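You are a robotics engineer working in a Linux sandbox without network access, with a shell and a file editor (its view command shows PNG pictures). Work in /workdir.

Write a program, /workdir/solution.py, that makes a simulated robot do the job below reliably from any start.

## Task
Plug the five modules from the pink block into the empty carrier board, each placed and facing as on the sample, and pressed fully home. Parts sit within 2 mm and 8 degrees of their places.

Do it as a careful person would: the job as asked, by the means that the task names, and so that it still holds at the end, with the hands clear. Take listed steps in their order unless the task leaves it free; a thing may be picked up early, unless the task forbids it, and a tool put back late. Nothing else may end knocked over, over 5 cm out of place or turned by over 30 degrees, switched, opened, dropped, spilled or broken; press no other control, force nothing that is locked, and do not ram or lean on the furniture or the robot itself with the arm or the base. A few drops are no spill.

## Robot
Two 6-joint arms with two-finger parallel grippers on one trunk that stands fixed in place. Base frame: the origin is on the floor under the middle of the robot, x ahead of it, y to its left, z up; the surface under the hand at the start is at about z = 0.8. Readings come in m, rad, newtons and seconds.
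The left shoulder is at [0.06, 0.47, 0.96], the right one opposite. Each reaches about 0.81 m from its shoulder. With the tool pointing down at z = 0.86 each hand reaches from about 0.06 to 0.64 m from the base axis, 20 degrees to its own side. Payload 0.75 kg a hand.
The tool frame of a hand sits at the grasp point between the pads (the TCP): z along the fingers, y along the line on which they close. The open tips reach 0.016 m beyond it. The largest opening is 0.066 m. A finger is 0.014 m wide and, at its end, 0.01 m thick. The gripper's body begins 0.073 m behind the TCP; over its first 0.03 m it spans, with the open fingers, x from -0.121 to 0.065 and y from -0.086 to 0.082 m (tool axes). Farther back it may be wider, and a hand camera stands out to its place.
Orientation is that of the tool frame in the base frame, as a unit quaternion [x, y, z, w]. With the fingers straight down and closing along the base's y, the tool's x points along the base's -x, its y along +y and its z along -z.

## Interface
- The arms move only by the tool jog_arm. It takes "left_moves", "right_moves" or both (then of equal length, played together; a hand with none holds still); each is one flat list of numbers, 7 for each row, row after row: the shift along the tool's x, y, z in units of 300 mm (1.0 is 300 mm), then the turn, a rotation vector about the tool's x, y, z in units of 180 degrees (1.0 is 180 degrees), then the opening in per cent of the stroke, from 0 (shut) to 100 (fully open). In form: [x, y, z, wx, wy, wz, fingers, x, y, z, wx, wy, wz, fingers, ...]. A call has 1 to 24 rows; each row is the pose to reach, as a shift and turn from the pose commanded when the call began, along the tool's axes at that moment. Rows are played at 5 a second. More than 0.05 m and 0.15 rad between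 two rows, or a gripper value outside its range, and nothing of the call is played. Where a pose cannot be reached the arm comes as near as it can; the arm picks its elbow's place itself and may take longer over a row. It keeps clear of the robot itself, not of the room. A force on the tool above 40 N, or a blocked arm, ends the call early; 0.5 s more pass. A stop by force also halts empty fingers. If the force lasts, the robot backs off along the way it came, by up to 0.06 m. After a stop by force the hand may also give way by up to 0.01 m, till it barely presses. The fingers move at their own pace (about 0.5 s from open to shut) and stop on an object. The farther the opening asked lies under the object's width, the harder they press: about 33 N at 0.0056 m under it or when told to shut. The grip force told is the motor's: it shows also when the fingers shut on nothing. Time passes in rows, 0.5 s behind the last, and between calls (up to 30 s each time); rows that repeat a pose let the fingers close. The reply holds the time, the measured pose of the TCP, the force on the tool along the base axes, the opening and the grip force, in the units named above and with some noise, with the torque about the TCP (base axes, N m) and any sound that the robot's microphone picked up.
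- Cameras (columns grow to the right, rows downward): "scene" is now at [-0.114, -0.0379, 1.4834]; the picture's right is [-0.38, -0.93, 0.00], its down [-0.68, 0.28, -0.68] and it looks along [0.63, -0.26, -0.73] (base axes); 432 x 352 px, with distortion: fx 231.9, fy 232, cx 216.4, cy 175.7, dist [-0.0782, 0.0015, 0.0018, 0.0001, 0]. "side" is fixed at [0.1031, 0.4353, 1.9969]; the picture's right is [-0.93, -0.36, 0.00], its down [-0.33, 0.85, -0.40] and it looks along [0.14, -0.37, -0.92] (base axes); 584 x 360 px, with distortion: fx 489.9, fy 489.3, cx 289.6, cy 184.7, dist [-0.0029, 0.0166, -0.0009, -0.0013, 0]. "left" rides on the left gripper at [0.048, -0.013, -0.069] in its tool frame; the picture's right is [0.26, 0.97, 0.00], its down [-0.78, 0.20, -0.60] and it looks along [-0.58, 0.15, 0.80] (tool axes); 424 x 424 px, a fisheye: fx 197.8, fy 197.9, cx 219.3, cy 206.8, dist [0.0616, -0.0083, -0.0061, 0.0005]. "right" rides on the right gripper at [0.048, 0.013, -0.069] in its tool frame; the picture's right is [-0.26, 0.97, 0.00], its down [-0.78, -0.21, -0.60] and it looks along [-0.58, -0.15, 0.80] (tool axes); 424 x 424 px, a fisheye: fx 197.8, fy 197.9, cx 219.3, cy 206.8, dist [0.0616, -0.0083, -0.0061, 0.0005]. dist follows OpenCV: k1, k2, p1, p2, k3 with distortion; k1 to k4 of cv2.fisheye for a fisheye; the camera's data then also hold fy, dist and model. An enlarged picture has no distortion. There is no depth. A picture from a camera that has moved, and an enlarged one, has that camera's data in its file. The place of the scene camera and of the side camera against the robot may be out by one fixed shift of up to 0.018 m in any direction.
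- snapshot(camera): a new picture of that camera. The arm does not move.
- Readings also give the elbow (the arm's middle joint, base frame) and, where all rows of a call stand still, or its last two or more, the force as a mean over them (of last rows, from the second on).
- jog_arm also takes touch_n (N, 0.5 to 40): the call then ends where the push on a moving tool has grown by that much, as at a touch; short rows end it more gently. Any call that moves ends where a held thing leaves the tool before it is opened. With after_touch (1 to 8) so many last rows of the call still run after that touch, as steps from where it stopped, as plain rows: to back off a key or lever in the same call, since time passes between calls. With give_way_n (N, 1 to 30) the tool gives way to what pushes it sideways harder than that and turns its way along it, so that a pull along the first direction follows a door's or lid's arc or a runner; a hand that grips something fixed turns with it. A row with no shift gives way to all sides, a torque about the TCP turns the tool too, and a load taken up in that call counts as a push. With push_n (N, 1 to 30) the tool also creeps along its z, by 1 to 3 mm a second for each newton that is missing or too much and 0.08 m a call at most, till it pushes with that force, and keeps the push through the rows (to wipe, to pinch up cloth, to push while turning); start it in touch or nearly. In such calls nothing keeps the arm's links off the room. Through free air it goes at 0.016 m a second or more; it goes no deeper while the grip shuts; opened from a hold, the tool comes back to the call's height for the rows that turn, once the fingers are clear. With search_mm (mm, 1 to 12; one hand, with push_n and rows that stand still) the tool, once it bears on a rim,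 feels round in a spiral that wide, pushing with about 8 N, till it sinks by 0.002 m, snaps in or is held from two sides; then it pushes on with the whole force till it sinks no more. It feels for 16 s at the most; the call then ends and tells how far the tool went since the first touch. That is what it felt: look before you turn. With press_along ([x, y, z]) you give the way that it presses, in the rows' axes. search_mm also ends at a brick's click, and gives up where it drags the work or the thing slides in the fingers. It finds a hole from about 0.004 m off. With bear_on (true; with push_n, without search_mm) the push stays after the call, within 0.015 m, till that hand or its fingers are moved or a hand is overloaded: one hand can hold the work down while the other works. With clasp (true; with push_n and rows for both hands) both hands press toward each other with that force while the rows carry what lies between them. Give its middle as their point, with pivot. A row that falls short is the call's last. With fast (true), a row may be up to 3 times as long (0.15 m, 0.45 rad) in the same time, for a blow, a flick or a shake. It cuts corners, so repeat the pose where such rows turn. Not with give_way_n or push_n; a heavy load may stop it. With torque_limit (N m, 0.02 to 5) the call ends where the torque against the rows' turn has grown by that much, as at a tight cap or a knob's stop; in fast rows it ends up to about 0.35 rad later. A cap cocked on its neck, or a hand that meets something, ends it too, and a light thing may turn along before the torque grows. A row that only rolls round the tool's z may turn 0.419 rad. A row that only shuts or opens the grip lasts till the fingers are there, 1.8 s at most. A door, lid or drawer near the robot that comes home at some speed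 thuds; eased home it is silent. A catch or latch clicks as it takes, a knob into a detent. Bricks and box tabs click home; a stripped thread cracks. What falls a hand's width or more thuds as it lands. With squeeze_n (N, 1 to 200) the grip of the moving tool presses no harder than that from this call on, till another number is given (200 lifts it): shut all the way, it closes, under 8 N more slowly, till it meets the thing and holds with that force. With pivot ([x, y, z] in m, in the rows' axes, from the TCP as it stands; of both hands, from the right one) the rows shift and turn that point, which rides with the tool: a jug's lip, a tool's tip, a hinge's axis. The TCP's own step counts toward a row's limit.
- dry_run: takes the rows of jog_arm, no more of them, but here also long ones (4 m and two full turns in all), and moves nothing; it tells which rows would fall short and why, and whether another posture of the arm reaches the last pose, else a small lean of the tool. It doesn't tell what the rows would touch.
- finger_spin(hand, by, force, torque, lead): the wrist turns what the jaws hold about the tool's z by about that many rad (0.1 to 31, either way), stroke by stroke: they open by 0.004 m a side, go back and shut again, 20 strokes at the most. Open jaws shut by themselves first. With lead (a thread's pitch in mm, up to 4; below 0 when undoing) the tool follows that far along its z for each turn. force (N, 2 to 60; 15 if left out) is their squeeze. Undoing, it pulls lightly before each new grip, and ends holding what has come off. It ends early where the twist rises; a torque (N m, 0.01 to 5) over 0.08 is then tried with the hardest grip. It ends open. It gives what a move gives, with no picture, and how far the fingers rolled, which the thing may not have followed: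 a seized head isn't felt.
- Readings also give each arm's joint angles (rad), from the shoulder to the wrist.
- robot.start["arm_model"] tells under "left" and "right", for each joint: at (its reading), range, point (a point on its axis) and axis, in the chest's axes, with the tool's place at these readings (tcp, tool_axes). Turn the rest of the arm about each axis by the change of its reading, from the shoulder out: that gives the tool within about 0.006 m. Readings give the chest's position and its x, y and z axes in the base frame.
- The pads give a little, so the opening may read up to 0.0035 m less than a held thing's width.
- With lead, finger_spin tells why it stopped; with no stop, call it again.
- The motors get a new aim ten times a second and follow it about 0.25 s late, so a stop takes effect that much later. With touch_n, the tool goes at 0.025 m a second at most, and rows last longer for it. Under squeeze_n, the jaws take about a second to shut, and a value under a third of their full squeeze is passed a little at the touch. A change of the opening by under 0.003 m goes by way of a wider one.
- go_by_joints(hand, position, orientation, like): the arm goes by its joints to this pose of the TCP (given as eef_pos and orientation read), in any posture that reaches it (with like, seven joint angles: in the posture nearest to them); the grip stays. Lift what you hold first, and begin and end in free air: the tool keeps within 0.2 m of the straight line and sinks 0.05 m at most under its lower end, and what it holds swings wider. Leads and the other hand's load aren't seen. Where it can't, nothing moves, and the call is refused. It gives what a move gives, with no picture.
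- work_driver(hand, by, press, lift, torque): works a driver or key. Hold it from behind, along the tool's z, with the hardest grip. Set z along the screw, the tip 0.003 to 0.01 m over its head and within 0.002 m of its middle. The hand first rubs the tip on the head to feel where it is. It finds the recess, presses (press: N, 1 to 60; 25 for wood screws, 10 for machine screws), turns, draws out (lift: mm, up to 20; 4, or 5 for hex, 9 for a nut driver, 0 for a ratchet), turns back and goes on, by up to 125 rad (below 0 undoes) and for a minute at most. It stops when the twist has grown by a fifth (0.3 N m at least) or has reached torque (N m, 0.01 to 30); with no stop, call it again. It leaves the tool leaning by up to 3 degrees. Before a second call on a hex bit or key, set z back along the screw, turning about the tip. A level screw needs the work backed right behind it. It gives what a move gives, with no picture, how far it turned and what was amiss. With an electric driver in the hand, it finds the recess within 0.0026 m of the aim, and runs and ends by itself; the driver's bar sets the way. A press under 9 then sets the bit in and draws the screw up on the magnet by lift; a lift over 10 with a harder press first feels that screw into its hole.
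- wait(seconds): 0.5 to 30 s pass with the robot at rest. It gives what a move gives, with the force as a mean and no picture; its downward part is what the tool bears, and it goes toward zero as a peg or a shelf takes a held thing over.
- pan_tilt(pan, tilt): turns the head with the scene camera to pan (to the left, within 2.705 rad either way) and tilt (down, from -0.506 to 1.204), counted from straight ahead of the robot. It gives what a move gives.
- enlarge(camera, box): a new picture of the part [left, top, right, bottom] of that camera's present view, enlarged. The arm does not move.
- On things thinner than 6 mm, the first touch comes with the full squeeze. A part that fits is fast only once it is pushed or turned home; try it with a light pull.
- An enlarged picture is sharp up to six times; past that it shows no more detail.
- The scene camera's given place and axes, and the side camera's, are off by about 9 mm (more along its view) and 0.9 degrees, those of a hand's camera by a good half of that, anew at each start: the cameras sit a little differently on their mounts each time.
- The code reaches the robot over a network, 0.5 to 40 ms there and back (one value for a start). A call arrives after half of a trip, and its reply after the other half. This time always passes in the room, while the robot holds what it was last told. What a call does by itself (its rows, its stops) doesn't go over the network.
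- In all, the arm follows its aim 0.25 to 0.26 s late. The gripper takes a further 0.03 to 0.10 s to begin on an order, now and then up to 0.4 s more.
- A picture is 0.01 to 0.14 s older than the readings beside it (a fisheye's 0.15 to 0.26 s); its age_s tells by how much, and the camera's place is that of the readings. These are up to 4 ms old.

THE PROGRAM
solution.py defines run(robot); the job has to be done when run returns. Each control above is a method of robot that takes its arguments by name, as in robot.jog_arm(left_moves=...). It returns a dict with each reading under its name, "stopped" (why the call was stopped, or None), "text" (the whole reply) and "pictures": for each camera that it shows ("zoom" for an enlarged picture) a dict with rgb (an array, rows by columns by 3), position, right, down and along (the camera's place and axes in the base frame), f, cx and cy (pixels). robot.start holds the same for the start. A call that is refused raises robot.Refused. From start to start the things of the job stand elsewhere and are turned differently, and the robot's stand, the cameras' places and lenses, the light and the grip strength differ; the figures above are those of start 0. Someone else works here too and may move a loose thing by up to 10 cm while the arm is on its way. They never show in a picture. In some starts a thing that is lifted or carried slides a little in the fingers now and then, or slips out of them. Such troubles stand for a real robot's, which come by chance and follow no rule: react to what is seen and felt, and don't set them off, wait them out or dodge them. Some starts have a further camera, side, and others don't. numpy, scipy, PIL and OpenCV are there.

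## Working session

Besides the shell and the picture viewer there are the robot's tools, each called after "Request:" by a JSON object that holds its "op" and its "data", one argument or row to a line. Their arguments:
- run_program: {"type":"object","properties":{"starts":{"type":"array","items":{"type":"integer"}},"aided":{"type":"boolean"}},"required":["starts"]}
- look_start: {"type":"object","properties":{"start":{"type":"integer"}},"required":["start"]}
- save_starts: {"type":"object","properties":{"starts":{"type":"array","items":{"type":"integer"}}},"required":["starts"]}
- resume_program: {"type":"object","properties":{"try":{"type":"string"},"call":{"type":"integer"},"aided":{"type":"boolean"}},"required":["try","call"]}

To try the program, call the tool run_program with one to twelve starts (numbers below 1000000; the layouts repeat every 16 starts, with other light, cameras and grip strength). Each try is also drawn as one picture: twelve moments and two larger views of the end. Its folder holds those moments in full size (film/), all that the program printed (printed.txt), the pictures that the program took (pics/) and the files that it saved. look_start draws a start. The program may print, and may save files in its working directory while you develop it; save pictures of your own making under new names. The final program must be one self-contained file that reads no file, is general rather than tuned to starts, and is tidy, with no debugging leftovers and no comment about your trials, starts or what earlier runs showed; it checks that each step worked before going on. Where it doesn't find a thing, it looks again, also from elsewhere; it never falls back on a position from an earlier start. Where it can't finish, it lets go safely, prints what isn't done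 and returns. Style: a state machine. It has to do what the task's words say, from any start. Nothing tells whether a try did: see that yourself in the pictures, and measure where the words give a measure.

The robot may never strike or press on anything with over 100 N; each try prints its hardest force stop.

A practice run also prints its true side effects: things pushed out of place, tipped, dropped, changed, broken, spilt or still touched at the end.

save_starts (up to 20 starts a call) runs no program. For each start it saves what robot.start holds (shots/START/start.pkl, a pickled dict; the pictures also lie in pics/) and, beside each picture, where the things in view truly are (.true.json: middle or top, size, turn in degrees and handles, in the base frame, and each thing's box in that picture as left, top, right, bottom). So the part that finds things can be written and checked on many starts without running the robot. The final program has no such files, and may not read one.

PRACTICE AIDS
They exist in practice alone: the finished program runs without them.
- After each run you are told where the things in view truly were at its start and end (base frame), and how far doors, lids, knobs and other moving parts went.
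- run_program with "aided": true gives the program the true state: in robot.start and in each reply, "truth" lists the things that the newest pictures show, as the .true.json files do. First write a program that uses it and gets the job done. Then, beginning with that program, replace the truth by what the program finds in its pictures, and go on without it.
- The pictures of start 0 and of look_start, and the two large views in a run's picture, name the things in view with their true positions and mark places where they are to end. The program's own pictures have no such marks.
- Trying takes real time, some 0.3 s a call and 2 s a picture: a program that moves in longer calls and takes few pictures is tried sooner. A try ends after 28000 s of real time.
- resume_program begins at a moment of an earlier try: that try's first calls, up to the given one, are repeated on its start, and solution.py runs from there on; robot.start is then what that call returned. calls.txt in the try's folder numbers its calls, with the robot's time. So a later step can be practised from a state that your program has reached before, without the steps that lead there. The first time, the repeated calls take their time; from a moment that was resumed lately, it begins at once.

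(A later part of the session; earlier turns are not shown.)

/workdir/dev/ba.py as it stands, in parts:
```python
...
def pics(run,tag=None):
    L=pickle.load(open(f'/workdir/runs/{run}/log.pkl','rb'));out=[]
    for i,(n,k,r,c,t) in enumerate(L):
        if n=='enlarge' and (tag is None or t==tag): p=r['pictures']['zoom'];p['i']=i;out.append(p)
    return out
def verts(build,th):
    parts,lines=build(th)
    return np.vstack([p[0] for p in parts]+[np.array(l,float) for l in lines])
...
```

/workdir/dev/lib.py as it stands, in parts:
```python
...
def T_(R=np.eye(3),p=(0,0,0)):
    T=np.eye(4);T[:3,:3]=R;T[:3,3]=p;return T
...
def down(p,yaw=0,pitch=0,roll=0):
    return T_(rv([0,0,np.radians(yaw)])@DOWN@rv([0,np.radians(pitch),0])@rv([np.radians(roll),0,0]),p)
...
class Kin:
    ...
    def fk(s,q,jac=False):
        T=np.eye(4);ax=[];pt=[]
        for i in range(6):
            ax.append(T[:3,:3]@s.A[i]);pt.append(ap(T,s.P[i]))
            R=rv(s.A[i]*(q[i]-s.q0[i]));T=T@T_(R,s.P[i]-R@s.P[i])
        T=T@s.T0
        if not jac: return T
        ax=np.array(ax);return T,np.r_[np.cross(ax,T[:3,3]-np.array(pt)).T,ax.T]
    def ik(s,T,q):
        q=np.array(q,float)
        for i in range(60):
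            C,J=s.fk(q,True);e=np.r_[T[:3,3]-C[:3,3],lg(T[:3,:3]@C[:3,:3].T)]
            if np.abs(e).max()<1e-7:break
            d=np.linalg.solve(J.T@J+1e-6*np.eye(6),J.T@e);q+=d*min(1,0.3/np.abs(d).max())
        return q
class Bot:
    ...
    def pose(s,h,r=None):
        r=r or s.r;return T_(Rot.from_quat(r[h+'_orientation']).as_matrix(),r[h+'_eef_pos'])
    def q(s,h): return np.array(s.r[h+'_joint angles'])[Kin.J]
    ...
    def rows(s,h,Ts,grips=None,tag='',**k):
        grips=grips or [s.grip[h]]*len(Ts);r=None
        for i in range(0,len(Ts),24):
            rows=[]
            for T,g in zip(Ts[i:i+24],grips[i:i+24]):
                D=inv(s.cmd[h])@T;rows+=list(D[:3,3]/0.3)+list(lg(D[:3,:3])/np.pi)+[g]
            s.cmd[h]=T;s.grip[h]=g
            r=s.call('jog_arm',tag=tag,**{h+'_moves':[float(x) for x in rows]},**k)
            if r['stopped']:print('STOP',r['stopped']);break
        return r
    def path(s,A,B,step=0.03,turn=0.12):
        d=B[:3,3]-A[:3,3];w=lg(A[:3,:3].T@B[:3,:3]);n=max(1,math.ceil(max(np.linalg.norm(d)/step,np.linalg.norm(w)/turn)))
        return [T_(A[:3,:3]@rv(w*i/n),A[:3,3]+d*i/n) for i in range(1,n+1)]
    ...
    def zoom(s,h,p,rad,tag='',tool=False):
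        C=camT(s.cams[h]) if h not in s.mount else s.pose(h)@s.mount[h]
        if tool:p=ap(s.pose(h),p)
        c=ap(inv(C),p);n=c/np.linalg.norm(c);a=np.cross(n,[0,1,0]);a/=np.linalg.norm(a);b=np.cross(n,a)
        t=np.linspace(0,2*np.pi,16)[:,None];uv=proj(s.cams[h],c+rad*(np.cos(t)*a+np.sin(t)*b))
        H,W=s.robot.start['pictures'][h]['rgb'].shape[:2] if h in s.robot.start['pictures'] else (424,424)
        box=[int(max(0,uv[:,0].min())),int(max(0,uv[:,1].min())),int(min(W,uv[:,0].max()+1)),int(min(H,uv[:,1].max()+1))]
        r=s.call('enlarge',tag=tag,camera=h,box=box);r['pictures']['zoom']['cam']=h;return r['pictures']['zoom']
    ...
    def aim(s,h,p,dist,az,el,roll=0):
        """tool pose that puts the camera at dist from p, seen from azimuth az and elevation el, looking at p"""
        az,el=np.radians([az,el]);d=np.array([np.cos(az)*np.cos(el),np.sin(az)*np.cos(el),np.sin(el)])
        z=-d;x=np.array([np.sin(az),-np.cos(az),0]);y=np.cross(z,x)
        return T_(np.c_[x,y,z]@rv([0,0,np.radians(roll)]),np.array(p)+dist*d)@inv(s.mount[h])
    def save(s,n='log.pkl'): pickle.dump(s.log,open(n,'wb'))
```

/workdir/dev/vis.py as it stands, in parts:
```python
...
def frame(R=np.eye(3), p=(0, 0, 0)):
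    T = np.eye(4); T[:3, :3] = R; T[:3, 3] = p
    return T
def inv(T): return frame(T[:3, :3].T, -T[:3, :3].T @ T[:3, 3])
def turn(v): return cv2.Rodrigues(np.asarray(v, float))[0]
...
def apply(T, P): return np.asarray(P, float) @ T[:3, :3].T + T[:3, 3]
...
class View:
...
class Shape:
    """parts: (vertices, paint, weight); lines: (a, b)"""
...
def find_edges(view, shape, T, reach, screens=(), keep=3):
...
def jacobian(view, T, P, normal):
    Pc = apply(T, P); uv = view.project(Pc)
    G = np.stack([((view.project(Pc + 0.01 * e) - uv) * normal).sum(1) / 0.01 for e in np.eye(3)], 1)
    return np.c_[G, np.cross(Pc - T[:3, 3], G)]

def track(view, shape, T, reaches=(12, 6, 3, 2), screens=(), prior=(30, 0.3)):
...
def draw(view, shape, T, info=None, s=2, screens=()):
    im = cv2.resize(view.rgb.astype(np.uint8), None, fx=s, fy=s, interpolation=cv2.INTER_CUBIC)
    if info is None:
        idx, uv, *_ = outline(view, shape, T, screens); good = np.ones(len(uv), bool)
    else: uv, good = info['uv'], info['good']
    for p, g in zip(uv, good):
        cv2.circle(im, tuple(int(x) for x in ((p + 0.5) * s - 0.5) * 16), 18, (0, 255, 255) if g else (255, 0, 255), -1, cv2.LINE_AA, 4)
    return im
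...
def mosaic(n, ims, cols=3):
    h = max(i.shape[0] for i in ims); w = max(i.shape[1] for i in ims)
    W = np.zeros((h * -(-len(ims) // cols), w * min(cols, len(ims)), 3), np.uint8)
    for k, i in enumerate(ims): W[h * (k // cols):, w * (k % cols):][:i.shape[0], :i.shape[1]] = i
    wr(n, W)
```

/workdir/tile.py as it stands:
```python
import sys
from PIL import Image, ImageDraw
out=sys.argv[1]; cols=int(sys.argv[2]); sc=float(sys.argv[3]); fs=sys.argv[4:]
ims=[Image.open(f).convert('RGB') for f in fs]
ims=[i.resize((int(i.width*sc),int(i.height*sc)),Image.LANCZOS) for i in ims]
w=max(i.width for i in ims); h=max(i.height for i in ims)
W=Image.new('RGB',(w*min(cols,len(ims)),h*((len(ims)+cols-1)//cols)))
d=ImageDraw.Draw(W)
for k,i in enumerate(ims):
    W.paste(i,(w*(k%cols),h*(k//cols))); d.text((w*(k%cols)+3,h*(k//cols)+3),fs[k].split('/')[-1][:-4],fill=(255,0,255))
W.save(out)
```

View /workdir/v/t.png

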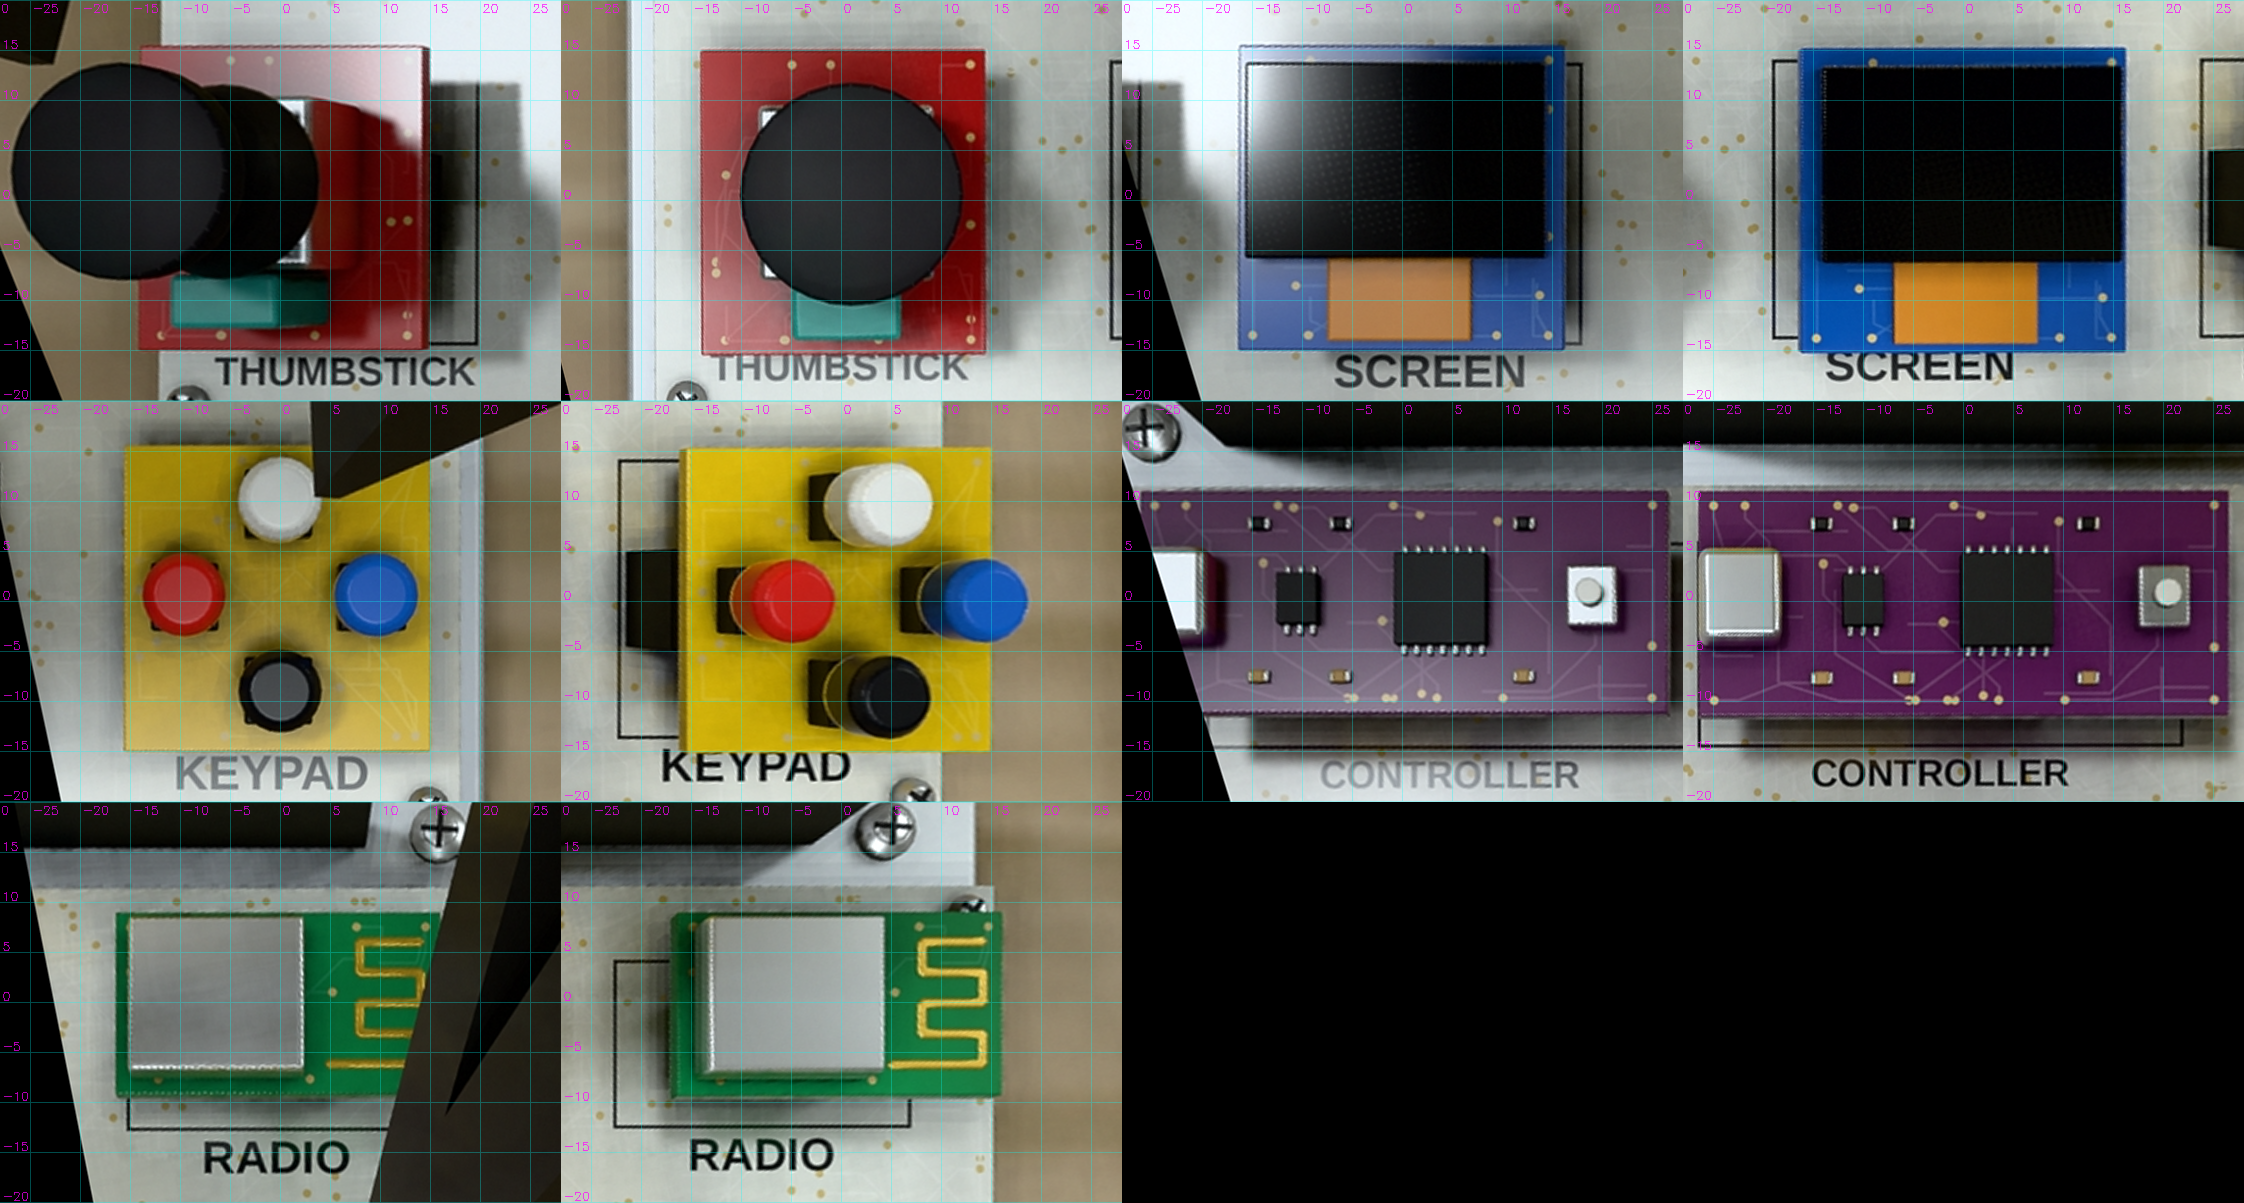

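```bash
cd /workdir; python3 - <<'EOF'
import re
s=open('dev/lib.py').read()
s=s.replace("if r['stopped']:print('STOP',r['stopped']);break","if r['stopped']:print('STOP',r['stopped']);s.cmd[h]=s.pose(h);break")
open('dev/lib.py','w').write(s)
EOF
cat > dev/t1.py <<'EOF'
from lib import *
class R: start=pickle.load(open('/workdir/shots/0/start.pkl','rb'))
b=Bot(R)
for p,d,az,el in (([0.33,0.05,0.97],0.3,-90,0),([0.33,0.05,0.93],0.18,-90,0),([0.33,0.05,0.93],0.18,-110,20),([0.35,0.035,0.815],0.12,-100,30),([0.35,0.035,0.815],0.11,-140,35),([0.35,0.035,0.815],0.11,-170,40)):
  for roll in (0,180):
    T=b.aim('right',p,d,az,el,roll);q=b.kin['right'].ik(T,b.q('right'));print(roll,T[:3,3],T[:3,2],T[:3,0],q,np.abs(b.kin['right'].fk(q)-T).max())
EOF
cd dev; python3 t1.py
```

```text
0 [ 0.3299 -0.165   0.968 ] [ 0.0009  0.8021 -0.5972] [ 0.2554 -0.5776 -0.7754] [ 0.4929  0.0042  2.1792  1.2048  0.8571 -2.1385] 6.926459406031427e-12
180 [ 0.3301 -0.165   0.972 ] [-0.0009  0.8021  0.5972] [-0.2554 -0.5776  0.7754] [ 0.4922  0.7221  2.2058  2.1827  2.0992 -0.0414] 1.675408959006877e-08
0 [ 0.3299 -0.045   0.928 ] [ 0.0009  0.8021 -0.5972] [ 0.2554 -0.5776 -0.7754] [ 0.7763  0.284   1.9475  1.3521  0.6253 -2.1089] 6.284814335622002e-09
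180 [ 0.3301 -0.045   0.932 ] [-0.0009  0.8021  0.5972] [-0.2554 -0.5776  0.7754] [0.7755 0.9207 1.8686 2.4775 1.9474 0.0088] 1.1194883827456495e-08
0 [ 0.2992 -0.0345  0.9606] [ 0.1887  0.516  -0.8355] [-0.0363 -0.8466 -0.5311] [ 1.0261  0.1811  1.7901  0.1866  0.6065 -0.5773] 5.0152134334346954e-08
180 [ 0.2998 -0.0332  0.9644] [0.3268 0.9005 0.2869] [-0.3349 -0.1735  0.9261] [ 0.9743  0.5361  2.2439  2.9033  1.5113 -0.172 ] 2.475353255704249e-12
0 [0.3445 0.0042 0.8307] [ 0.0696  0.3899 -0.9182] [ 0.0974 -0.9187 -0.3827] [ 0.9719  0.6219  1.492   0.2635  0.6707 -0.8608] 2.212251992705916e-09
180 [0.345  0.0062 0.8342] [0.1716 0.9783 0.1161] [-0.2711 -0.0664  0.9603] [ 0.842   0.9239  1.874   2.5809  1.3956 -0.0777] 4.313480128637082e-12
0 [0.3334 0.0211 0.8277] [ 0.2415  0.2015 -0.9493] [-0.5389 -0.7856 -0.3039] [ 1.1077  0.6899  1.3524 -0.1742  0.8132  0.2522] 4.632334349441436e-09
180 [0.3353 0.0226 0.831 ] [0.7652 0.6432 0.0291] [-0.1859  0.1774  0.9664] [ 1.2466  0.8896  1.8639  3.7174  1.271  -0.4668] 5.947589643007234e-12
0 [0.3299 0.0315 0.8295] [ 0.2272  0.0392 -0.9731] [-0.8822 -0.4149 -0.2227] [ 1.144   0.8147  1.0912 -0.2135  1.1131  0.7933] 1.49456805959014e-09
180 [0.3325 0.0318 0.8326] [ 0.983   0.1742 -0.0581] [0.0107 0.2613 0.9652] [ 1.4092  0.9857  1.4692  1.3422 -1.314   2.2155] 9.449914878389976e-10
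```

```bash
cd /workdir; cat > solution.py <<'EOF'
import sys; sys.path.insert(0,'/workdir/dev')
from lib import *
def run(robot):
    b=Bot(robot)
    try: go(b)
    finally: b.save()
def go(b):
    L=[0.30,0.08,0.93]
    b.go('left',down(L,0))
    T=b.aim('right',[0.30,0.08,0.98],0.36,-90,0);b.go('right',T,hold=3)
    b.zoom('right',[0.30,0.08,1.03],0.17,tag='grip');b.zoom('right',[0.30,0.08,0.955],0.06,tag='grip')
    b.go('left',down(L,-90),hold=3)
    b.zoom('right',[0.30,0.08,1.03],0.17,tag='grip');b.zoom('right',[0.30,0.08,0.955],0.075,tag='grip')
    b.rows('left',[b.cmd['left']]*4,[30]*4)
    b.zoom('right',[0.30,0.08,0.93],0.04,tag='grip')
    b.go('left',down(L,0),hold=3)
    b.zoom('right',[0.30,0.08,0.93],0.04,tag='grip')
    b.go('left',down(L,-45),hold=3)
    b.zoom('right',[0.30,0.08,1.03],0.17,tag='grip');b.zoom('right',[0.30,0.08,0.94],0.05,tag='grip')
    b.go('left',down([0.3,0.35,1.0],0),grip=100)
    p=np.array([0.352,0.035,0.815])
    for d,az,el in ((0.16,-90,28),(0.14,-130,40),(0.14,-175,45),(0.13,-120,75)):
        T=b.aim('right',p,d,az,el); print(T[:3,3])
        b.go('right',T_(T[:3,:3],T[:3,3]+[0,0,0.03]),T,hold=3)
        b.zoom('right',p+[0.02,0.04,0],0.085,tag='carrier');b.zoom('right',p,0.028,tag='sock')
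    b.go('right',down([0.33,-0.35,1.0],0))
    p=np.array([0.352,0.295,0.83])
    for d,az,el in ((0.17,100,25),(0.17,175,25)):
        T=b.aim('left',p,d,az,el); print(T[:3,3])
        b.go('left',T_(T[:3,:3],T[:3,3]+[0,0,0.05]),T,hold=3)
        b.zoom('left',p+[0.02,-0.04,0],0.085,tag='sample');b.zoom('left',p,0.035,tag='sm');b.zoom('left',p+[0,-0.065,0],0.045,tag='sm')
EOF
```

```text
(no output)
```

Request:
{"op": "run_program", "data": {
  "starts": [0],
  "aided": true
}}

```text
start 0: the program ran to its end; ended at 44 s after 36 calls; force stops 0; side effects: none; picture: runs/005_start0/film.png
truly, at the start (base frame, m): purple controller module middle [0.34, -0.213, 0.808], turned -92.0 degrees; green radio module middle [0.286, -0.076, 0.808], turned 161.0 degrees; red thumbstick module middle [0.41, -0.169, 0.819], turned 124.0 degrees; blue screen module middle [0.292, -0.011, 0.807], turned -132.0 degrees; yellow keypad module middle [0.487, -0.026, 0.81], turned -149.0 degrees; pink antistatic block middle [0.378, -0.066, 0.804], turned -90.0 degrees; flux brush middle [0.55, 0.0, 0.808], turned -90.0 degrees; white trackball middle [0.413, -0.242, 0.818], turned -110.0 degrees; black parts tray middle [0.413, -0.242, 0.808], turned -110.0 degrees; sponge middle [0.65, 0.02, 0.816]; bench cloth middle [0.623, 0.238, 0.801]; small green lead board middle [0.63, -0.15, 0.804], turned -90.0 degrees
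truly, at the end (base frame, m): purple controller module middle [0.34, -0.213, 0.808], turned -92.0 degrees; green radio module middle [0.286, -0.076, 0.808], turned 161.0 degrees; red thumbstick module middle [0.41, -0.169, 0.819], turned 124.0 degrees; blue screen module middle [0.292, -0.011, 0.807], turned -132.0 degrees; yellow keypad module middle [0.487, -0.026, 0.81], turned -149.0 degrees; white trackball middle [0.413, -0.242, 0.818], turned -110.0 degrees; black parts tray middle [0.413, -0.242, 0.808], turned -110.0 degrees; bench cloth middle [0.623, 0.238, 0.801]; pink antistatic block middle [0.378, -0.066, 0.804], turned -90.0 degrees; flux brush middle [0.55, 0.0, 0.808], turned -90.0 degrees
[ 0.3519 -0.0321  0.8484]
[0.324  0.0018 0.8488]
[0.3118 0.0315 0.8524]
[0.3451 0.0233 0.8579]
[0.3384 0.3714 0.8645]
[0.2747 0.3016 0.8645]
```

```bash
cd /workdir; R=$(ls -d runs/* | tail -1); python3 tile.py v/t.png 4 1.15 $(ls $R/pics/*zoom.png | head -8); python3 tile.py v/t2.png 5 1.0 $(ls $R/pics/*zoom.png | tail -n +9)
```

```text
(no output)
```

View /workdir/v/t.png

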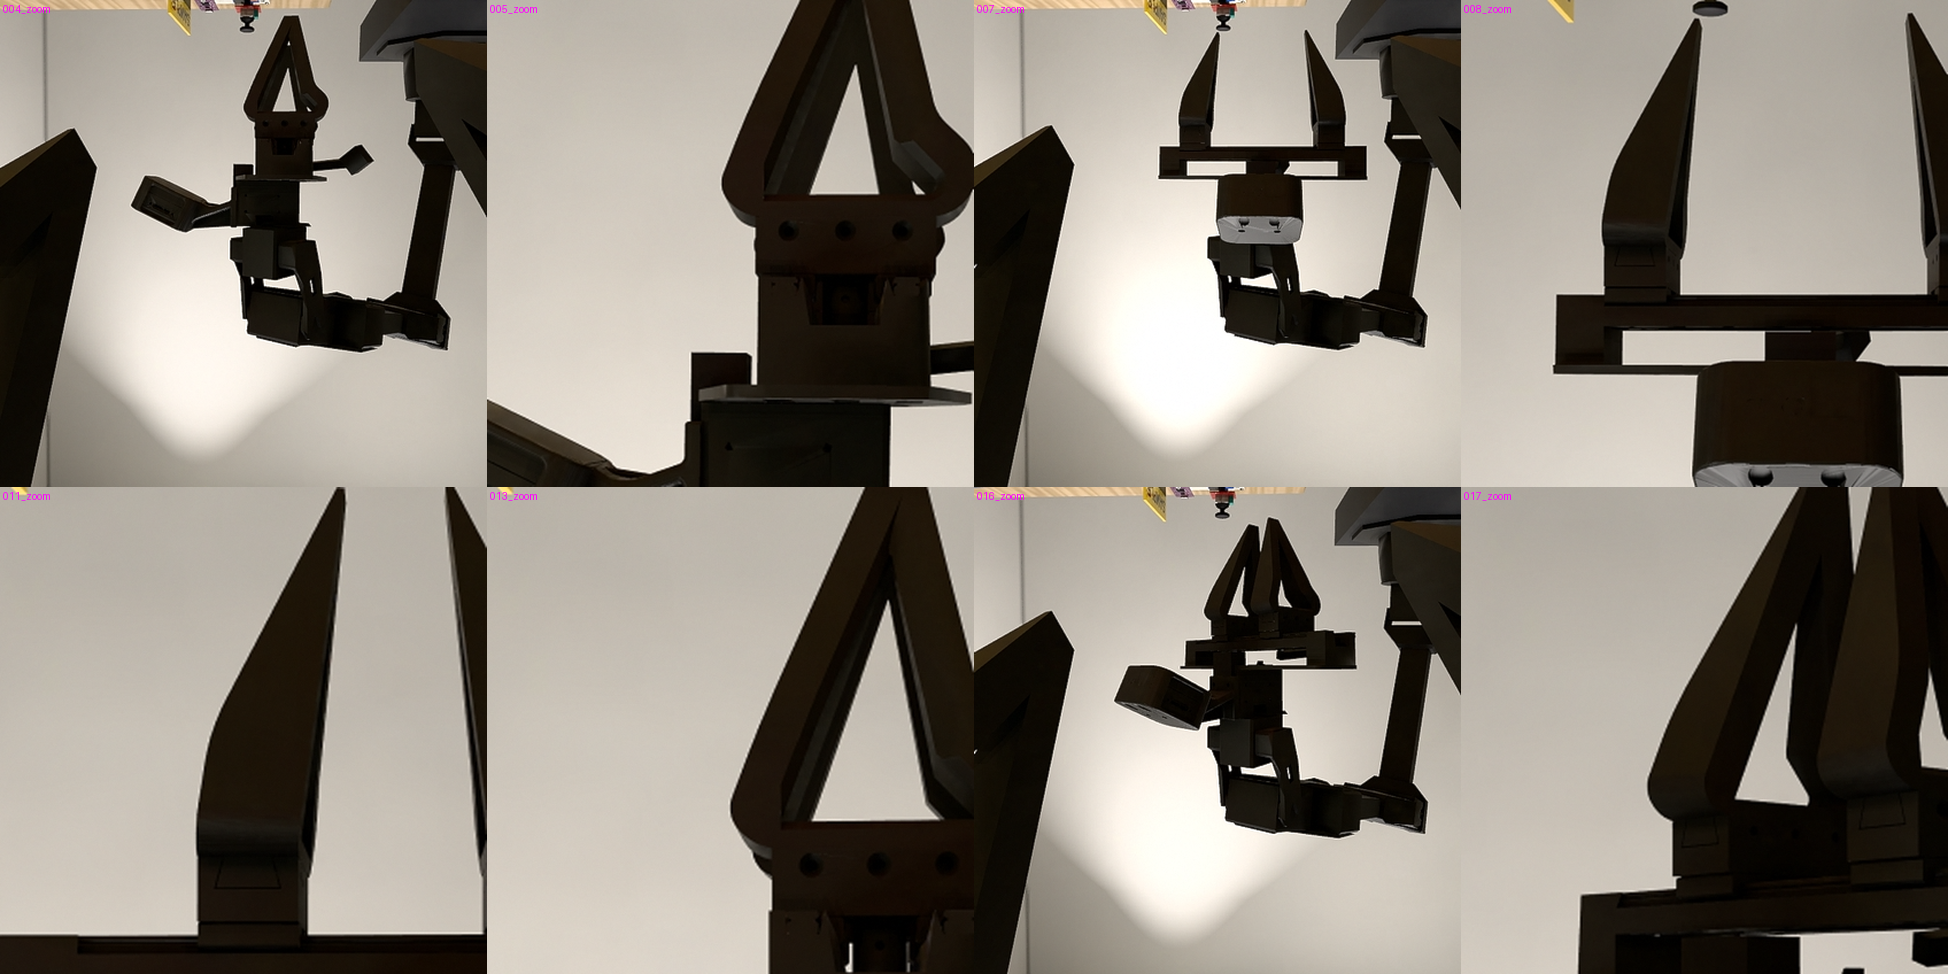

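View /workdir/v/t2.png

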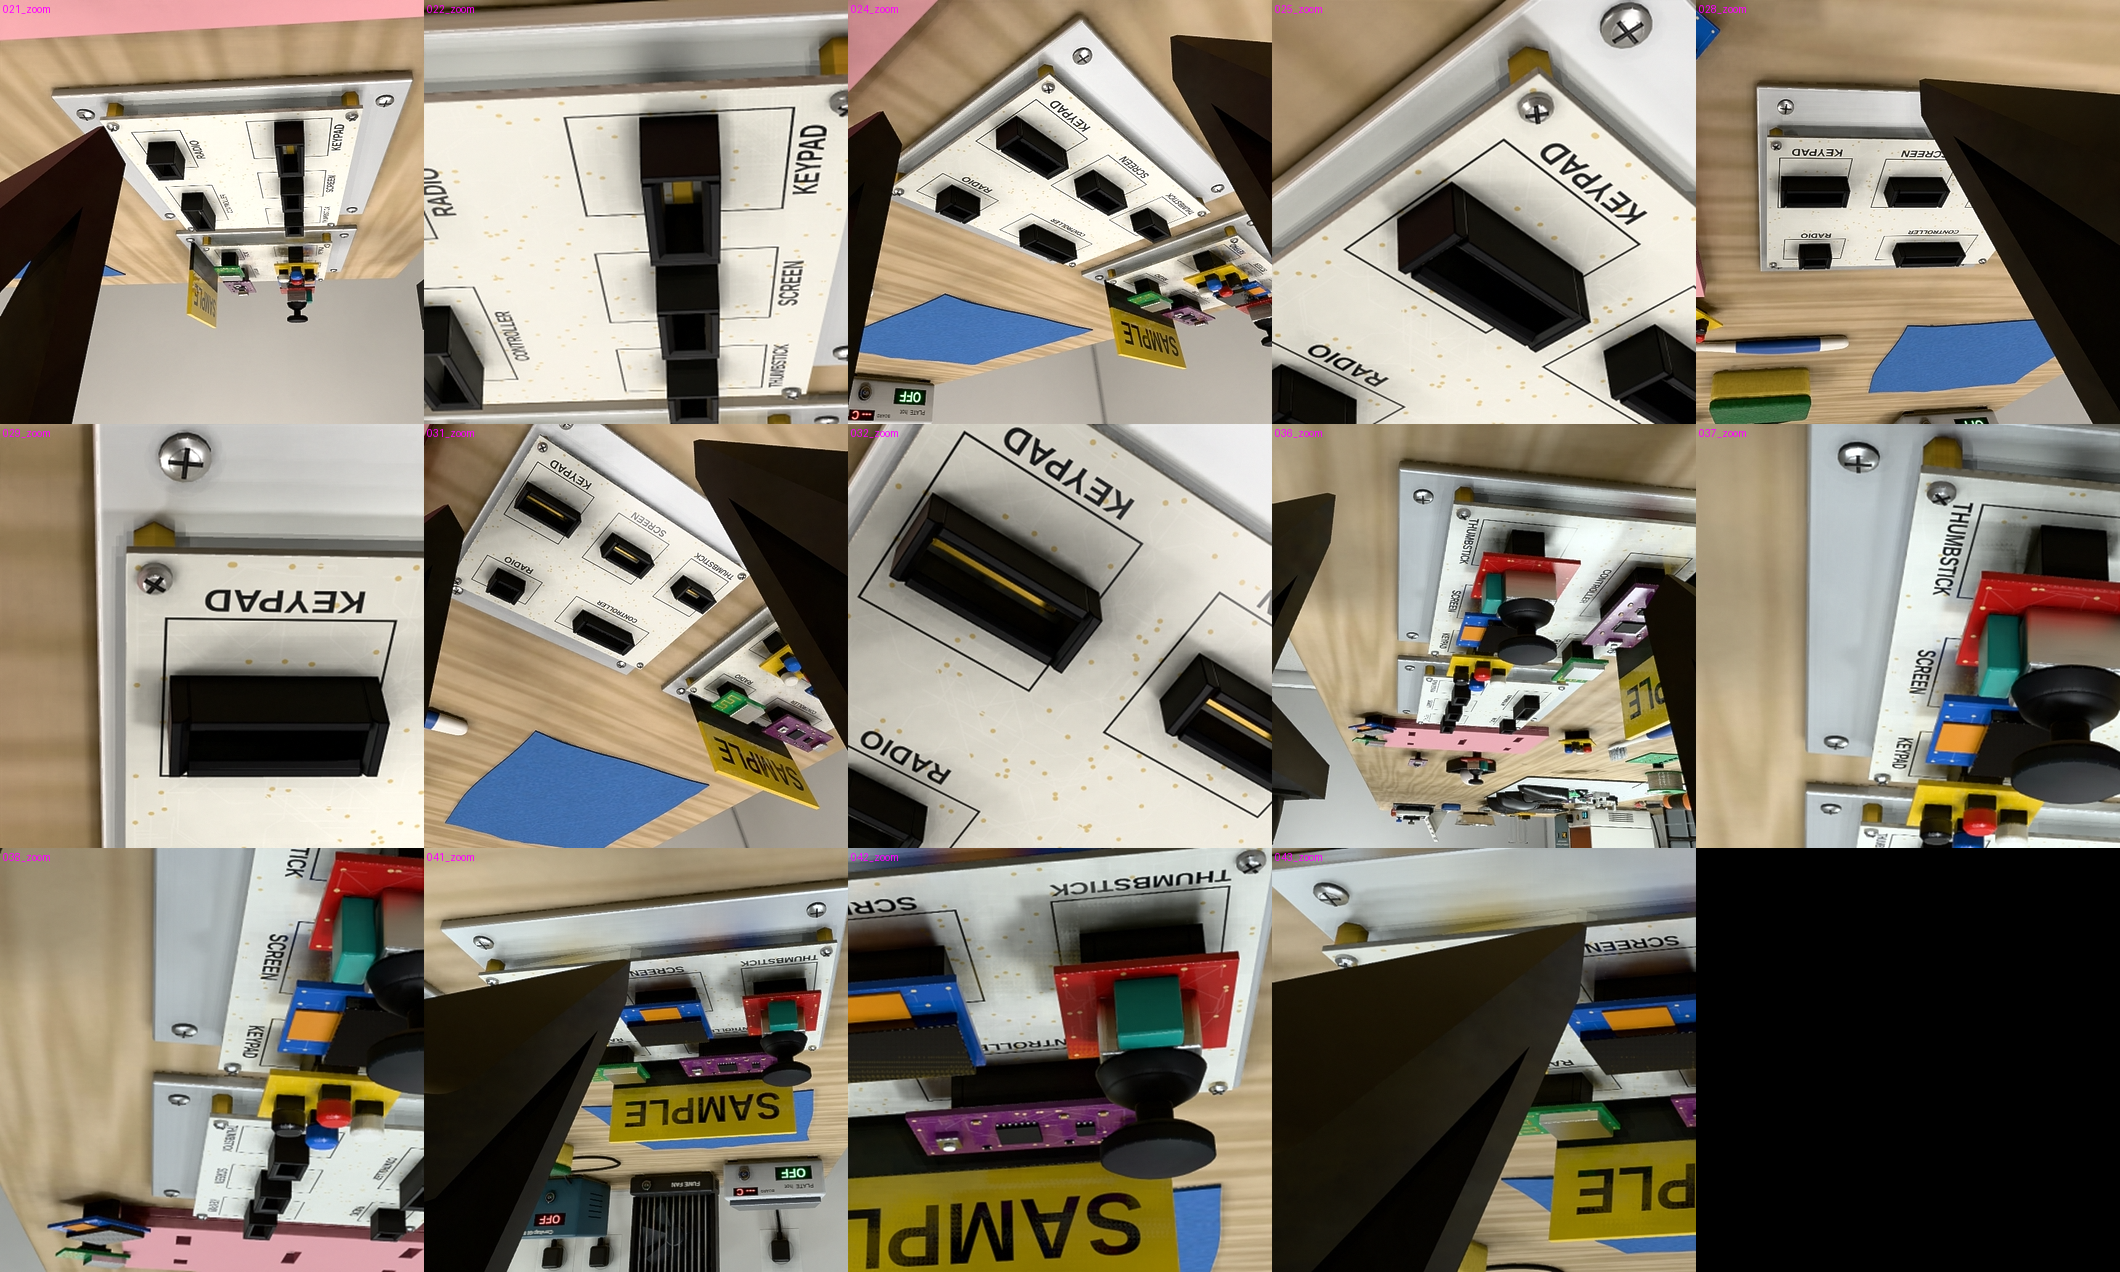

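```bash
cd /workdir; python3 - <<'EOF'
import sys; sys.path.insert(0,'dev')
from ba import *
P=pics('005_start0','grip')
ims=[cv2.resize(p['rgb'][:260,80:360],None,fx=3,fy=3,interpolation=cv2.INTER_CUBIC) for p in (P[0],P[2])]
ims=[(255*(i/255.)**0.6).astype(np.uint8) for i in ims]
F=pics('004_start0','fing')
ims+=[(255*(cv2.resize(p['rgb'][40:320,110:390],None,fx=3,fy=3,interpolation=cv2.INTER_CUBIC)/255.)**0.5).astype(np.uint8) for p in (F[2],)]
ims+=[(255*(cv2.resize(p['rgb'][40:320,80:360],None,fx=3,fy=3,interpolation=cv2.INTER_CUBIC)/255.)**0.5).astype(np.uint8) for p in (F[6],)]
mosaic('t',ims,2)
for p in P[:3]: print({k:v for k,v in p.items() if k!='rgb'})
EOF
```

```text
{'position': array([ 0.3  , -0.279,  0.985]), 'right': array([-1.   ,  0.004, -0.016]), 'down': array([-0.016, -0.014,  1.   ]), 'along': array([0.003, 1.   , 0.014]), 'f': 407.5, 'cx': 212.7, 'cy': 152.0, 'age_s': 0.206, 'cam': 'right', 'i': 3}
{'position': array([ 0.3  , -0.279,  0.985]), 'right': array([-1.   ,  0.004, -0.016]), 'down': array([-0.016, -0.014,  1.   ]), 'along': array([0.003, 1.   , 0.014]), 'f': 1223.3, 'cx': 207.2, 'cy': 335.4, 'age_s': 0.216, 'cam': 'right', 'i': 4}
{'position': array([ 0.299, -0.279,  0.984]), 'right': array([-1.   ,  0.004, -0.013]), 'down': array([-0.013, -0.013,  1.   ]), 'along': array([0.004, 1.   , 0.013]), 'f': 406.8, 'cx': 215.4, 'cy': 149.3, 'age_s': 0.213, 'cam': 'right', 'i': 6}
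```

View /workdir/v/t.png

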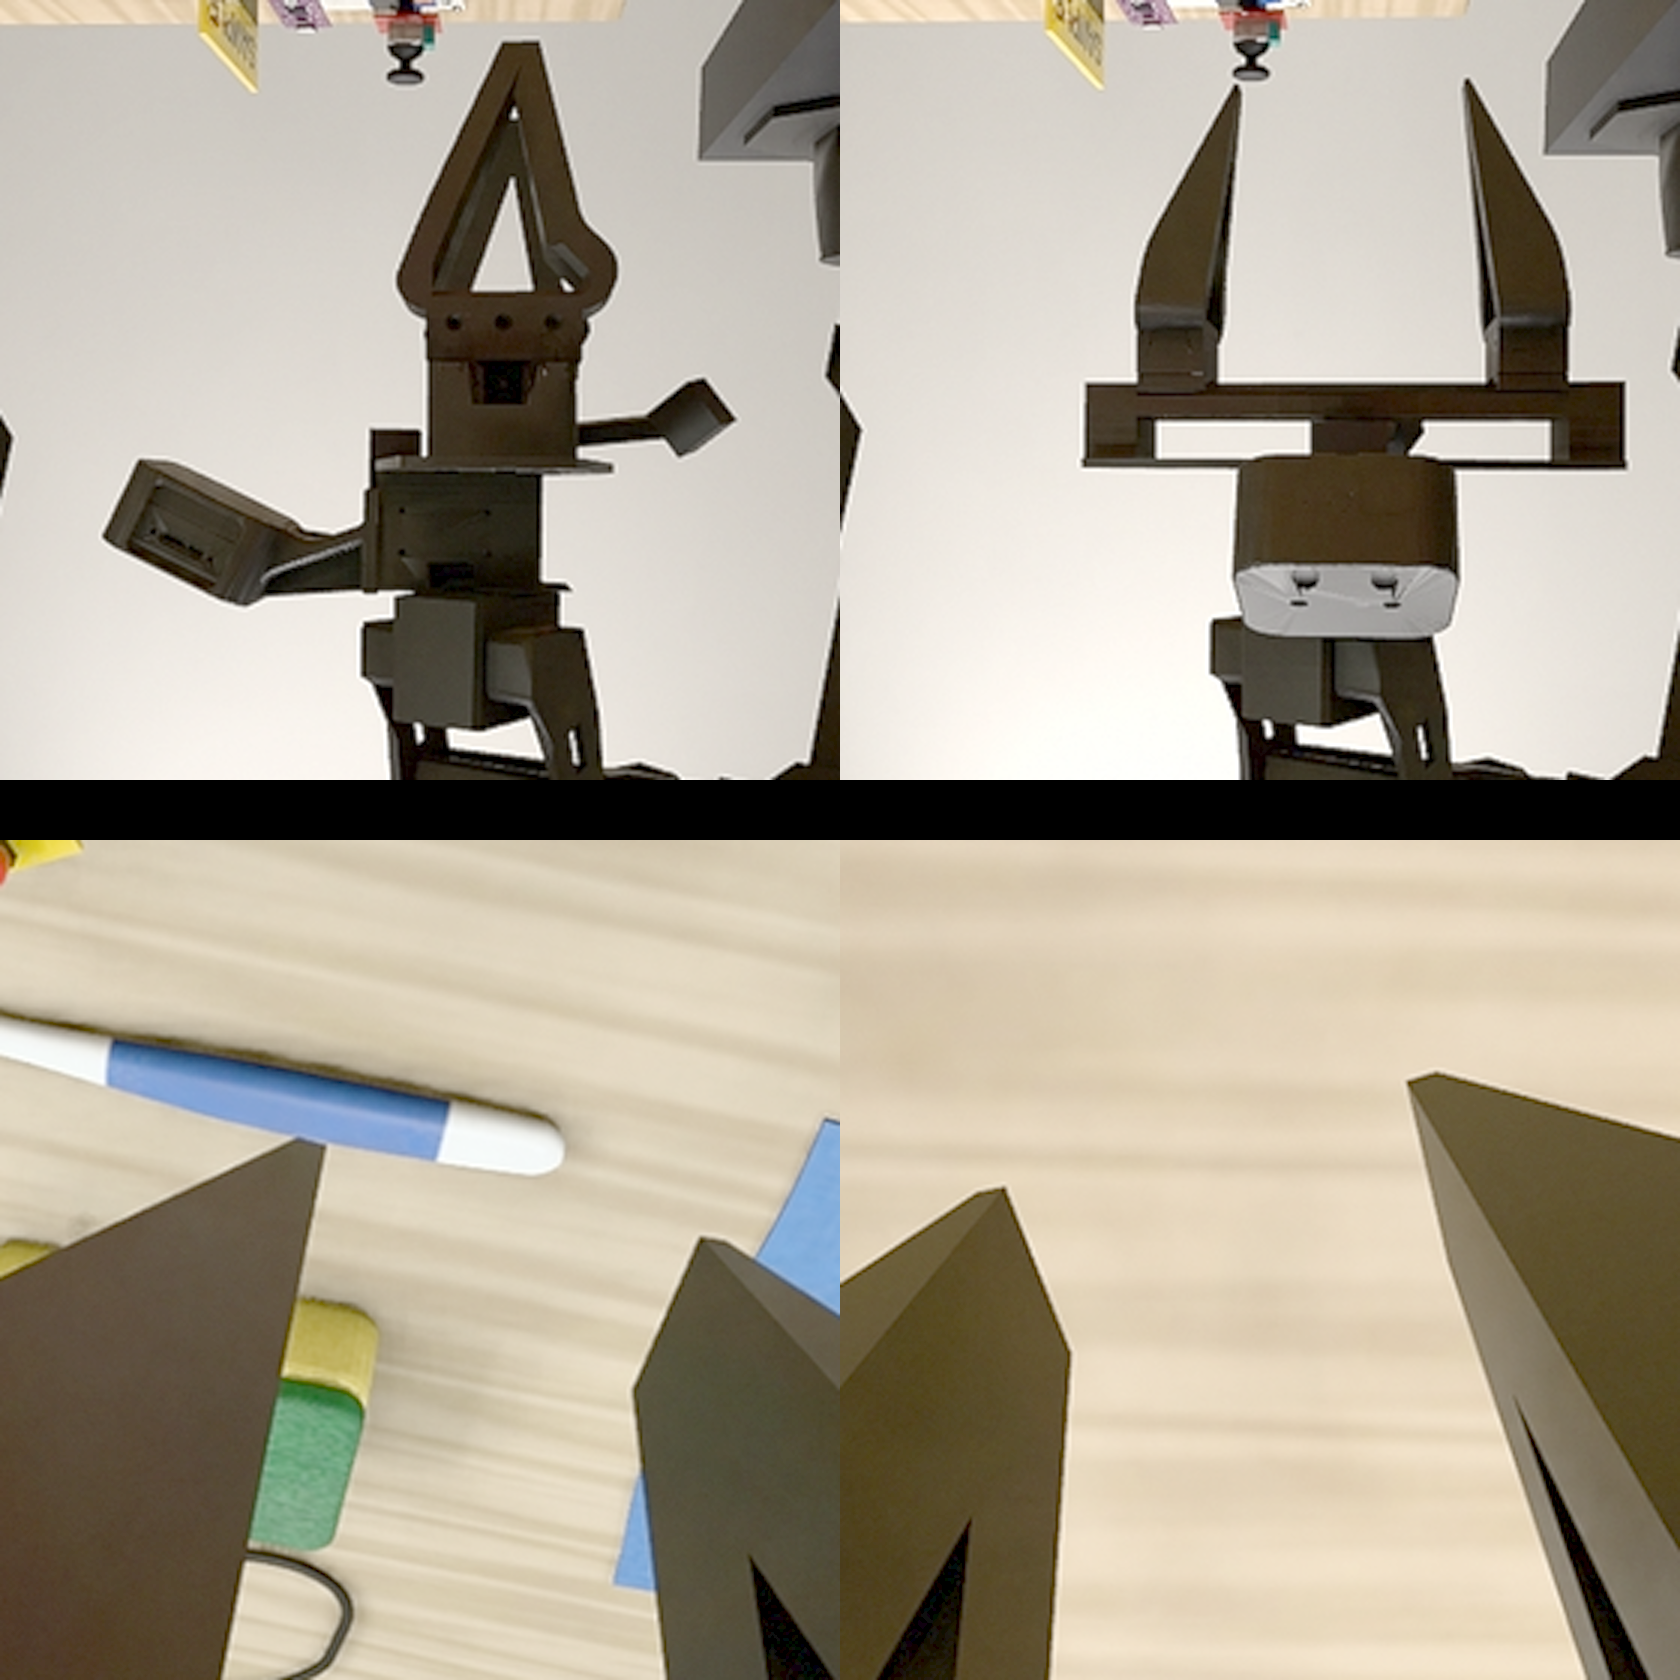

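```bash
cd /workdir/dev; python3 - <<'EOF'
s=open('ba.py').read()
s+='''
def bundle2(items,th,sig,iters=(6,4,3,2,2),spacing=1.5):
    """items: list of dict(view,build,T,free(bool)); sig: prior sd of the free parameters"""
    th=dict(th);th0=dict(th);free=list(sig);S=np.array([sig[k] for k in free])
    for reach in iters:
        H=np.diag(1/S**2);g=-np.array([th[k]-th0[k] for k in free])/S**2;res=[];cache={}
        for it in items:
            v,build=it['view'],it['build']
            if build not in cache:
                V=verts(build,th);cache[build]=(Shape(*build(th),spacing=spacing),[(verts(build,{**th,k:th[k]+1e-4})-V)/1e-4 for k in free])
            sh,dV=cache[build];scr=it.get('screens',())
            if it['free']: it['T'],it['q'],it['I']=track(v,sh,it['T'],(reach,reach),scr)
            T=it['T'];it['sh']=sh
            idx,uv,nor,off,st=find_edges(v,sh,T,reach,scr)
            if len(idx)<8: continue
            w=st/(1+(off/(reach/2.5))**2)**2;k=w.argmax(1);r=np.arange(len(k));m=off[r,k];w=w[r,k]*sh.weight[idx]
            it['I']=dict(uv=uv,good=(abs(m)<1)&(w>0));it['q']=it['I']['good'].mean()
            J=jacobian(v,T,sh.points[idx],nor);s=sh.s[idx]
            K=np.stack([((d[sh.i[idx]]*(1-s)+d[sh.j[idx]]*s)@T[:3,:3].T*J[:,:3]).sum(1) for d in dV],1)
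            H+=K.T@(K*w[:,None]);g+=K.T@(w*m);res+=list(m[w>0.3])
            if it['free']:
                A=np.linalg.inv(J.T@(J*w[:,None])+1e-6*np.eye(6));B=K.T@(J*w[:,None]);H-=B@A@B.T;g-=B@A@(J.T@(w*m))
        d=np.linalg.solve(H,g)
        for k,x in zip(free,d): th[k]+=x
        print('reach',reach,'rms %.3f'%np.std(res),'n',len(res),'q',np.round([i.get('q',0) for i in items],2))
    sd=np.sqrt(np.diag(np.linalg.inv(H)))
    print({k:(round(float(th[k]),2),round(float(s),2)) for k,s in zip(free,sd)})
    return th
def log(run): return pickle.load(open(f'/workdir/runs/{run}/log.pkl','rb'))
def toolpose(r,h): return frame(Rotation.from_quat(r[h+'_orientation']).as_matrix(),1000*np.array(r[h+'_eef_pos']))
'''
open('ba.py','w').write(s)
EOF
cat > fit_fing.py <<'EOF'
from ba import *
th=dict(a=5.,i0=0.,t0=1.5,b1=25.,b2=22.,i1=3.5,o1=24.)
sig={k:3. for k in th}
def fingers(t,gap):
    out=[]
    for s in (-1,1):
        V=[(x,s*(gap/2+y),16) for x in(-t['a'],t['a']) for y in (t['i0'],t['i0']+t['t0'])]+[(x,s*(gap/2+y),-28) for x in(-t['b1'],t['b2']) for y in (t['i1'],t['o1'])]
        out.append(np.array(V))
    return out
L=log('004_start0');items=[];last=None
for n,k,r,c,tag in L:
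    if 'left_eef_pos' in r:last=r
    if tag=='fing':
        h=k['camera'];v=View(r['pictures']['zoom']);gap=1000*last[h+'_finger_gap']
        if gap<5: continue
        M=inv(toolpose(L[0][2],h))@View(L[0][2]['pictures'][h]).pose
        for j in range(6): th[h+str(j)]=0.;sig[h+str(j)]=4 if j<3 else 0.5
        def build(t,h=h,gap=gap,M=M):
            E=M@frame(turn(np.radians([t[h+str(j)] for j in(3,4,5)])),[t[h+str(j)] for j in(0,1,2)])
            return [(apply(inv(E),V),'black',1) for V in fingers(t,gap)],[]
        items.append(dict(view=v,build=build,T=np.eye(4),free=False))
th=bundle2(items,th,sig,iters=(40,40,30,30,20,20,12,12,8,6,4,3,2,2),spacing=0.7)
mosaic('t',[draw(i['view'],i['sh'],i['T'],i['I'],1.5) for i in items],3)
EOF
python3 fit_fing.py
```

```text
reach 40 rms 8.374 n 789 q [0.02 0.05 0.01 0.03 0.02 0.02]
reach 40 rms 6.430 n 892 q [0.05 0.06 0.04 0.24 0.16 0.14]
reach 30 rms 4.066 n 970 q [0.14 0.07 0.02 0.39 0.39 0.17]
reach 30 rms 3.800 n 1007 q [0.2  0.08 0.03 0.42 0.53 0.36]
reach 20 rms 2.359 n 966 q [0.15 0.09 0.05 0.51 0.64 0.72]
reach 20 rms 1.895 n 954 q [0.15 0.12 0.08 0.76 0.8  0.97]
reach 12 rms 1.129 n 917 q [0.16 0.14 0.07 0.92 0.92 0.99]
reach 12 rms 0.988 n 917 q [0.2  0.19 0.08 0.94 1.   0.99]
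reach 8 rms 0.680 n 878 q [0.22 0.2  0.09 0.94 0.99 0.99]
reach 6 rms 0.579 n 857 q [0.22 0.2  0.09 0.94 1.   0.99]
reach 4 rms 0.490 n 823 q [0.23 0.19 0.08 0.94 1.   0.99]
reach 3 rms 0.449 n 794 q [0.22 0.18 0.1  0.94 1.   0.99]
reach 2 rms 0.389 n 743 q [0.25 0.18 0.1  0.93 1.   0.99]
reach 2 rms 0.382 n 745 q [0.26 0.18 0.12 0.92 1.   0.99]
{'a': (4.91, 0.05), 'i0': (-0.37, 0.03), 't0': (1.84, 0.14), 'b1': (21.31, 0.25), 'b2': (13.48, 0.28), 'i1': (4.18, 0.07), 'o1': (21.16, 0.41), 'left0': (-2.02, 0.49), 'left1': (6.38, 0.64), 'left2': (-12.24, 0.2), 'left3': (0.38, 0.33), 'left4': (-1.13, 0.27), 'left5': (-0.17, 0.1), 'right0': (1.9, 0.16), 'right1': (1.03, 0.48), 'right2': (8.55, 0.13), 'right3': (0.14, 0.3), 'right4': (-0.77, 0.1), 'right5': (0.56, 0.05)}
```

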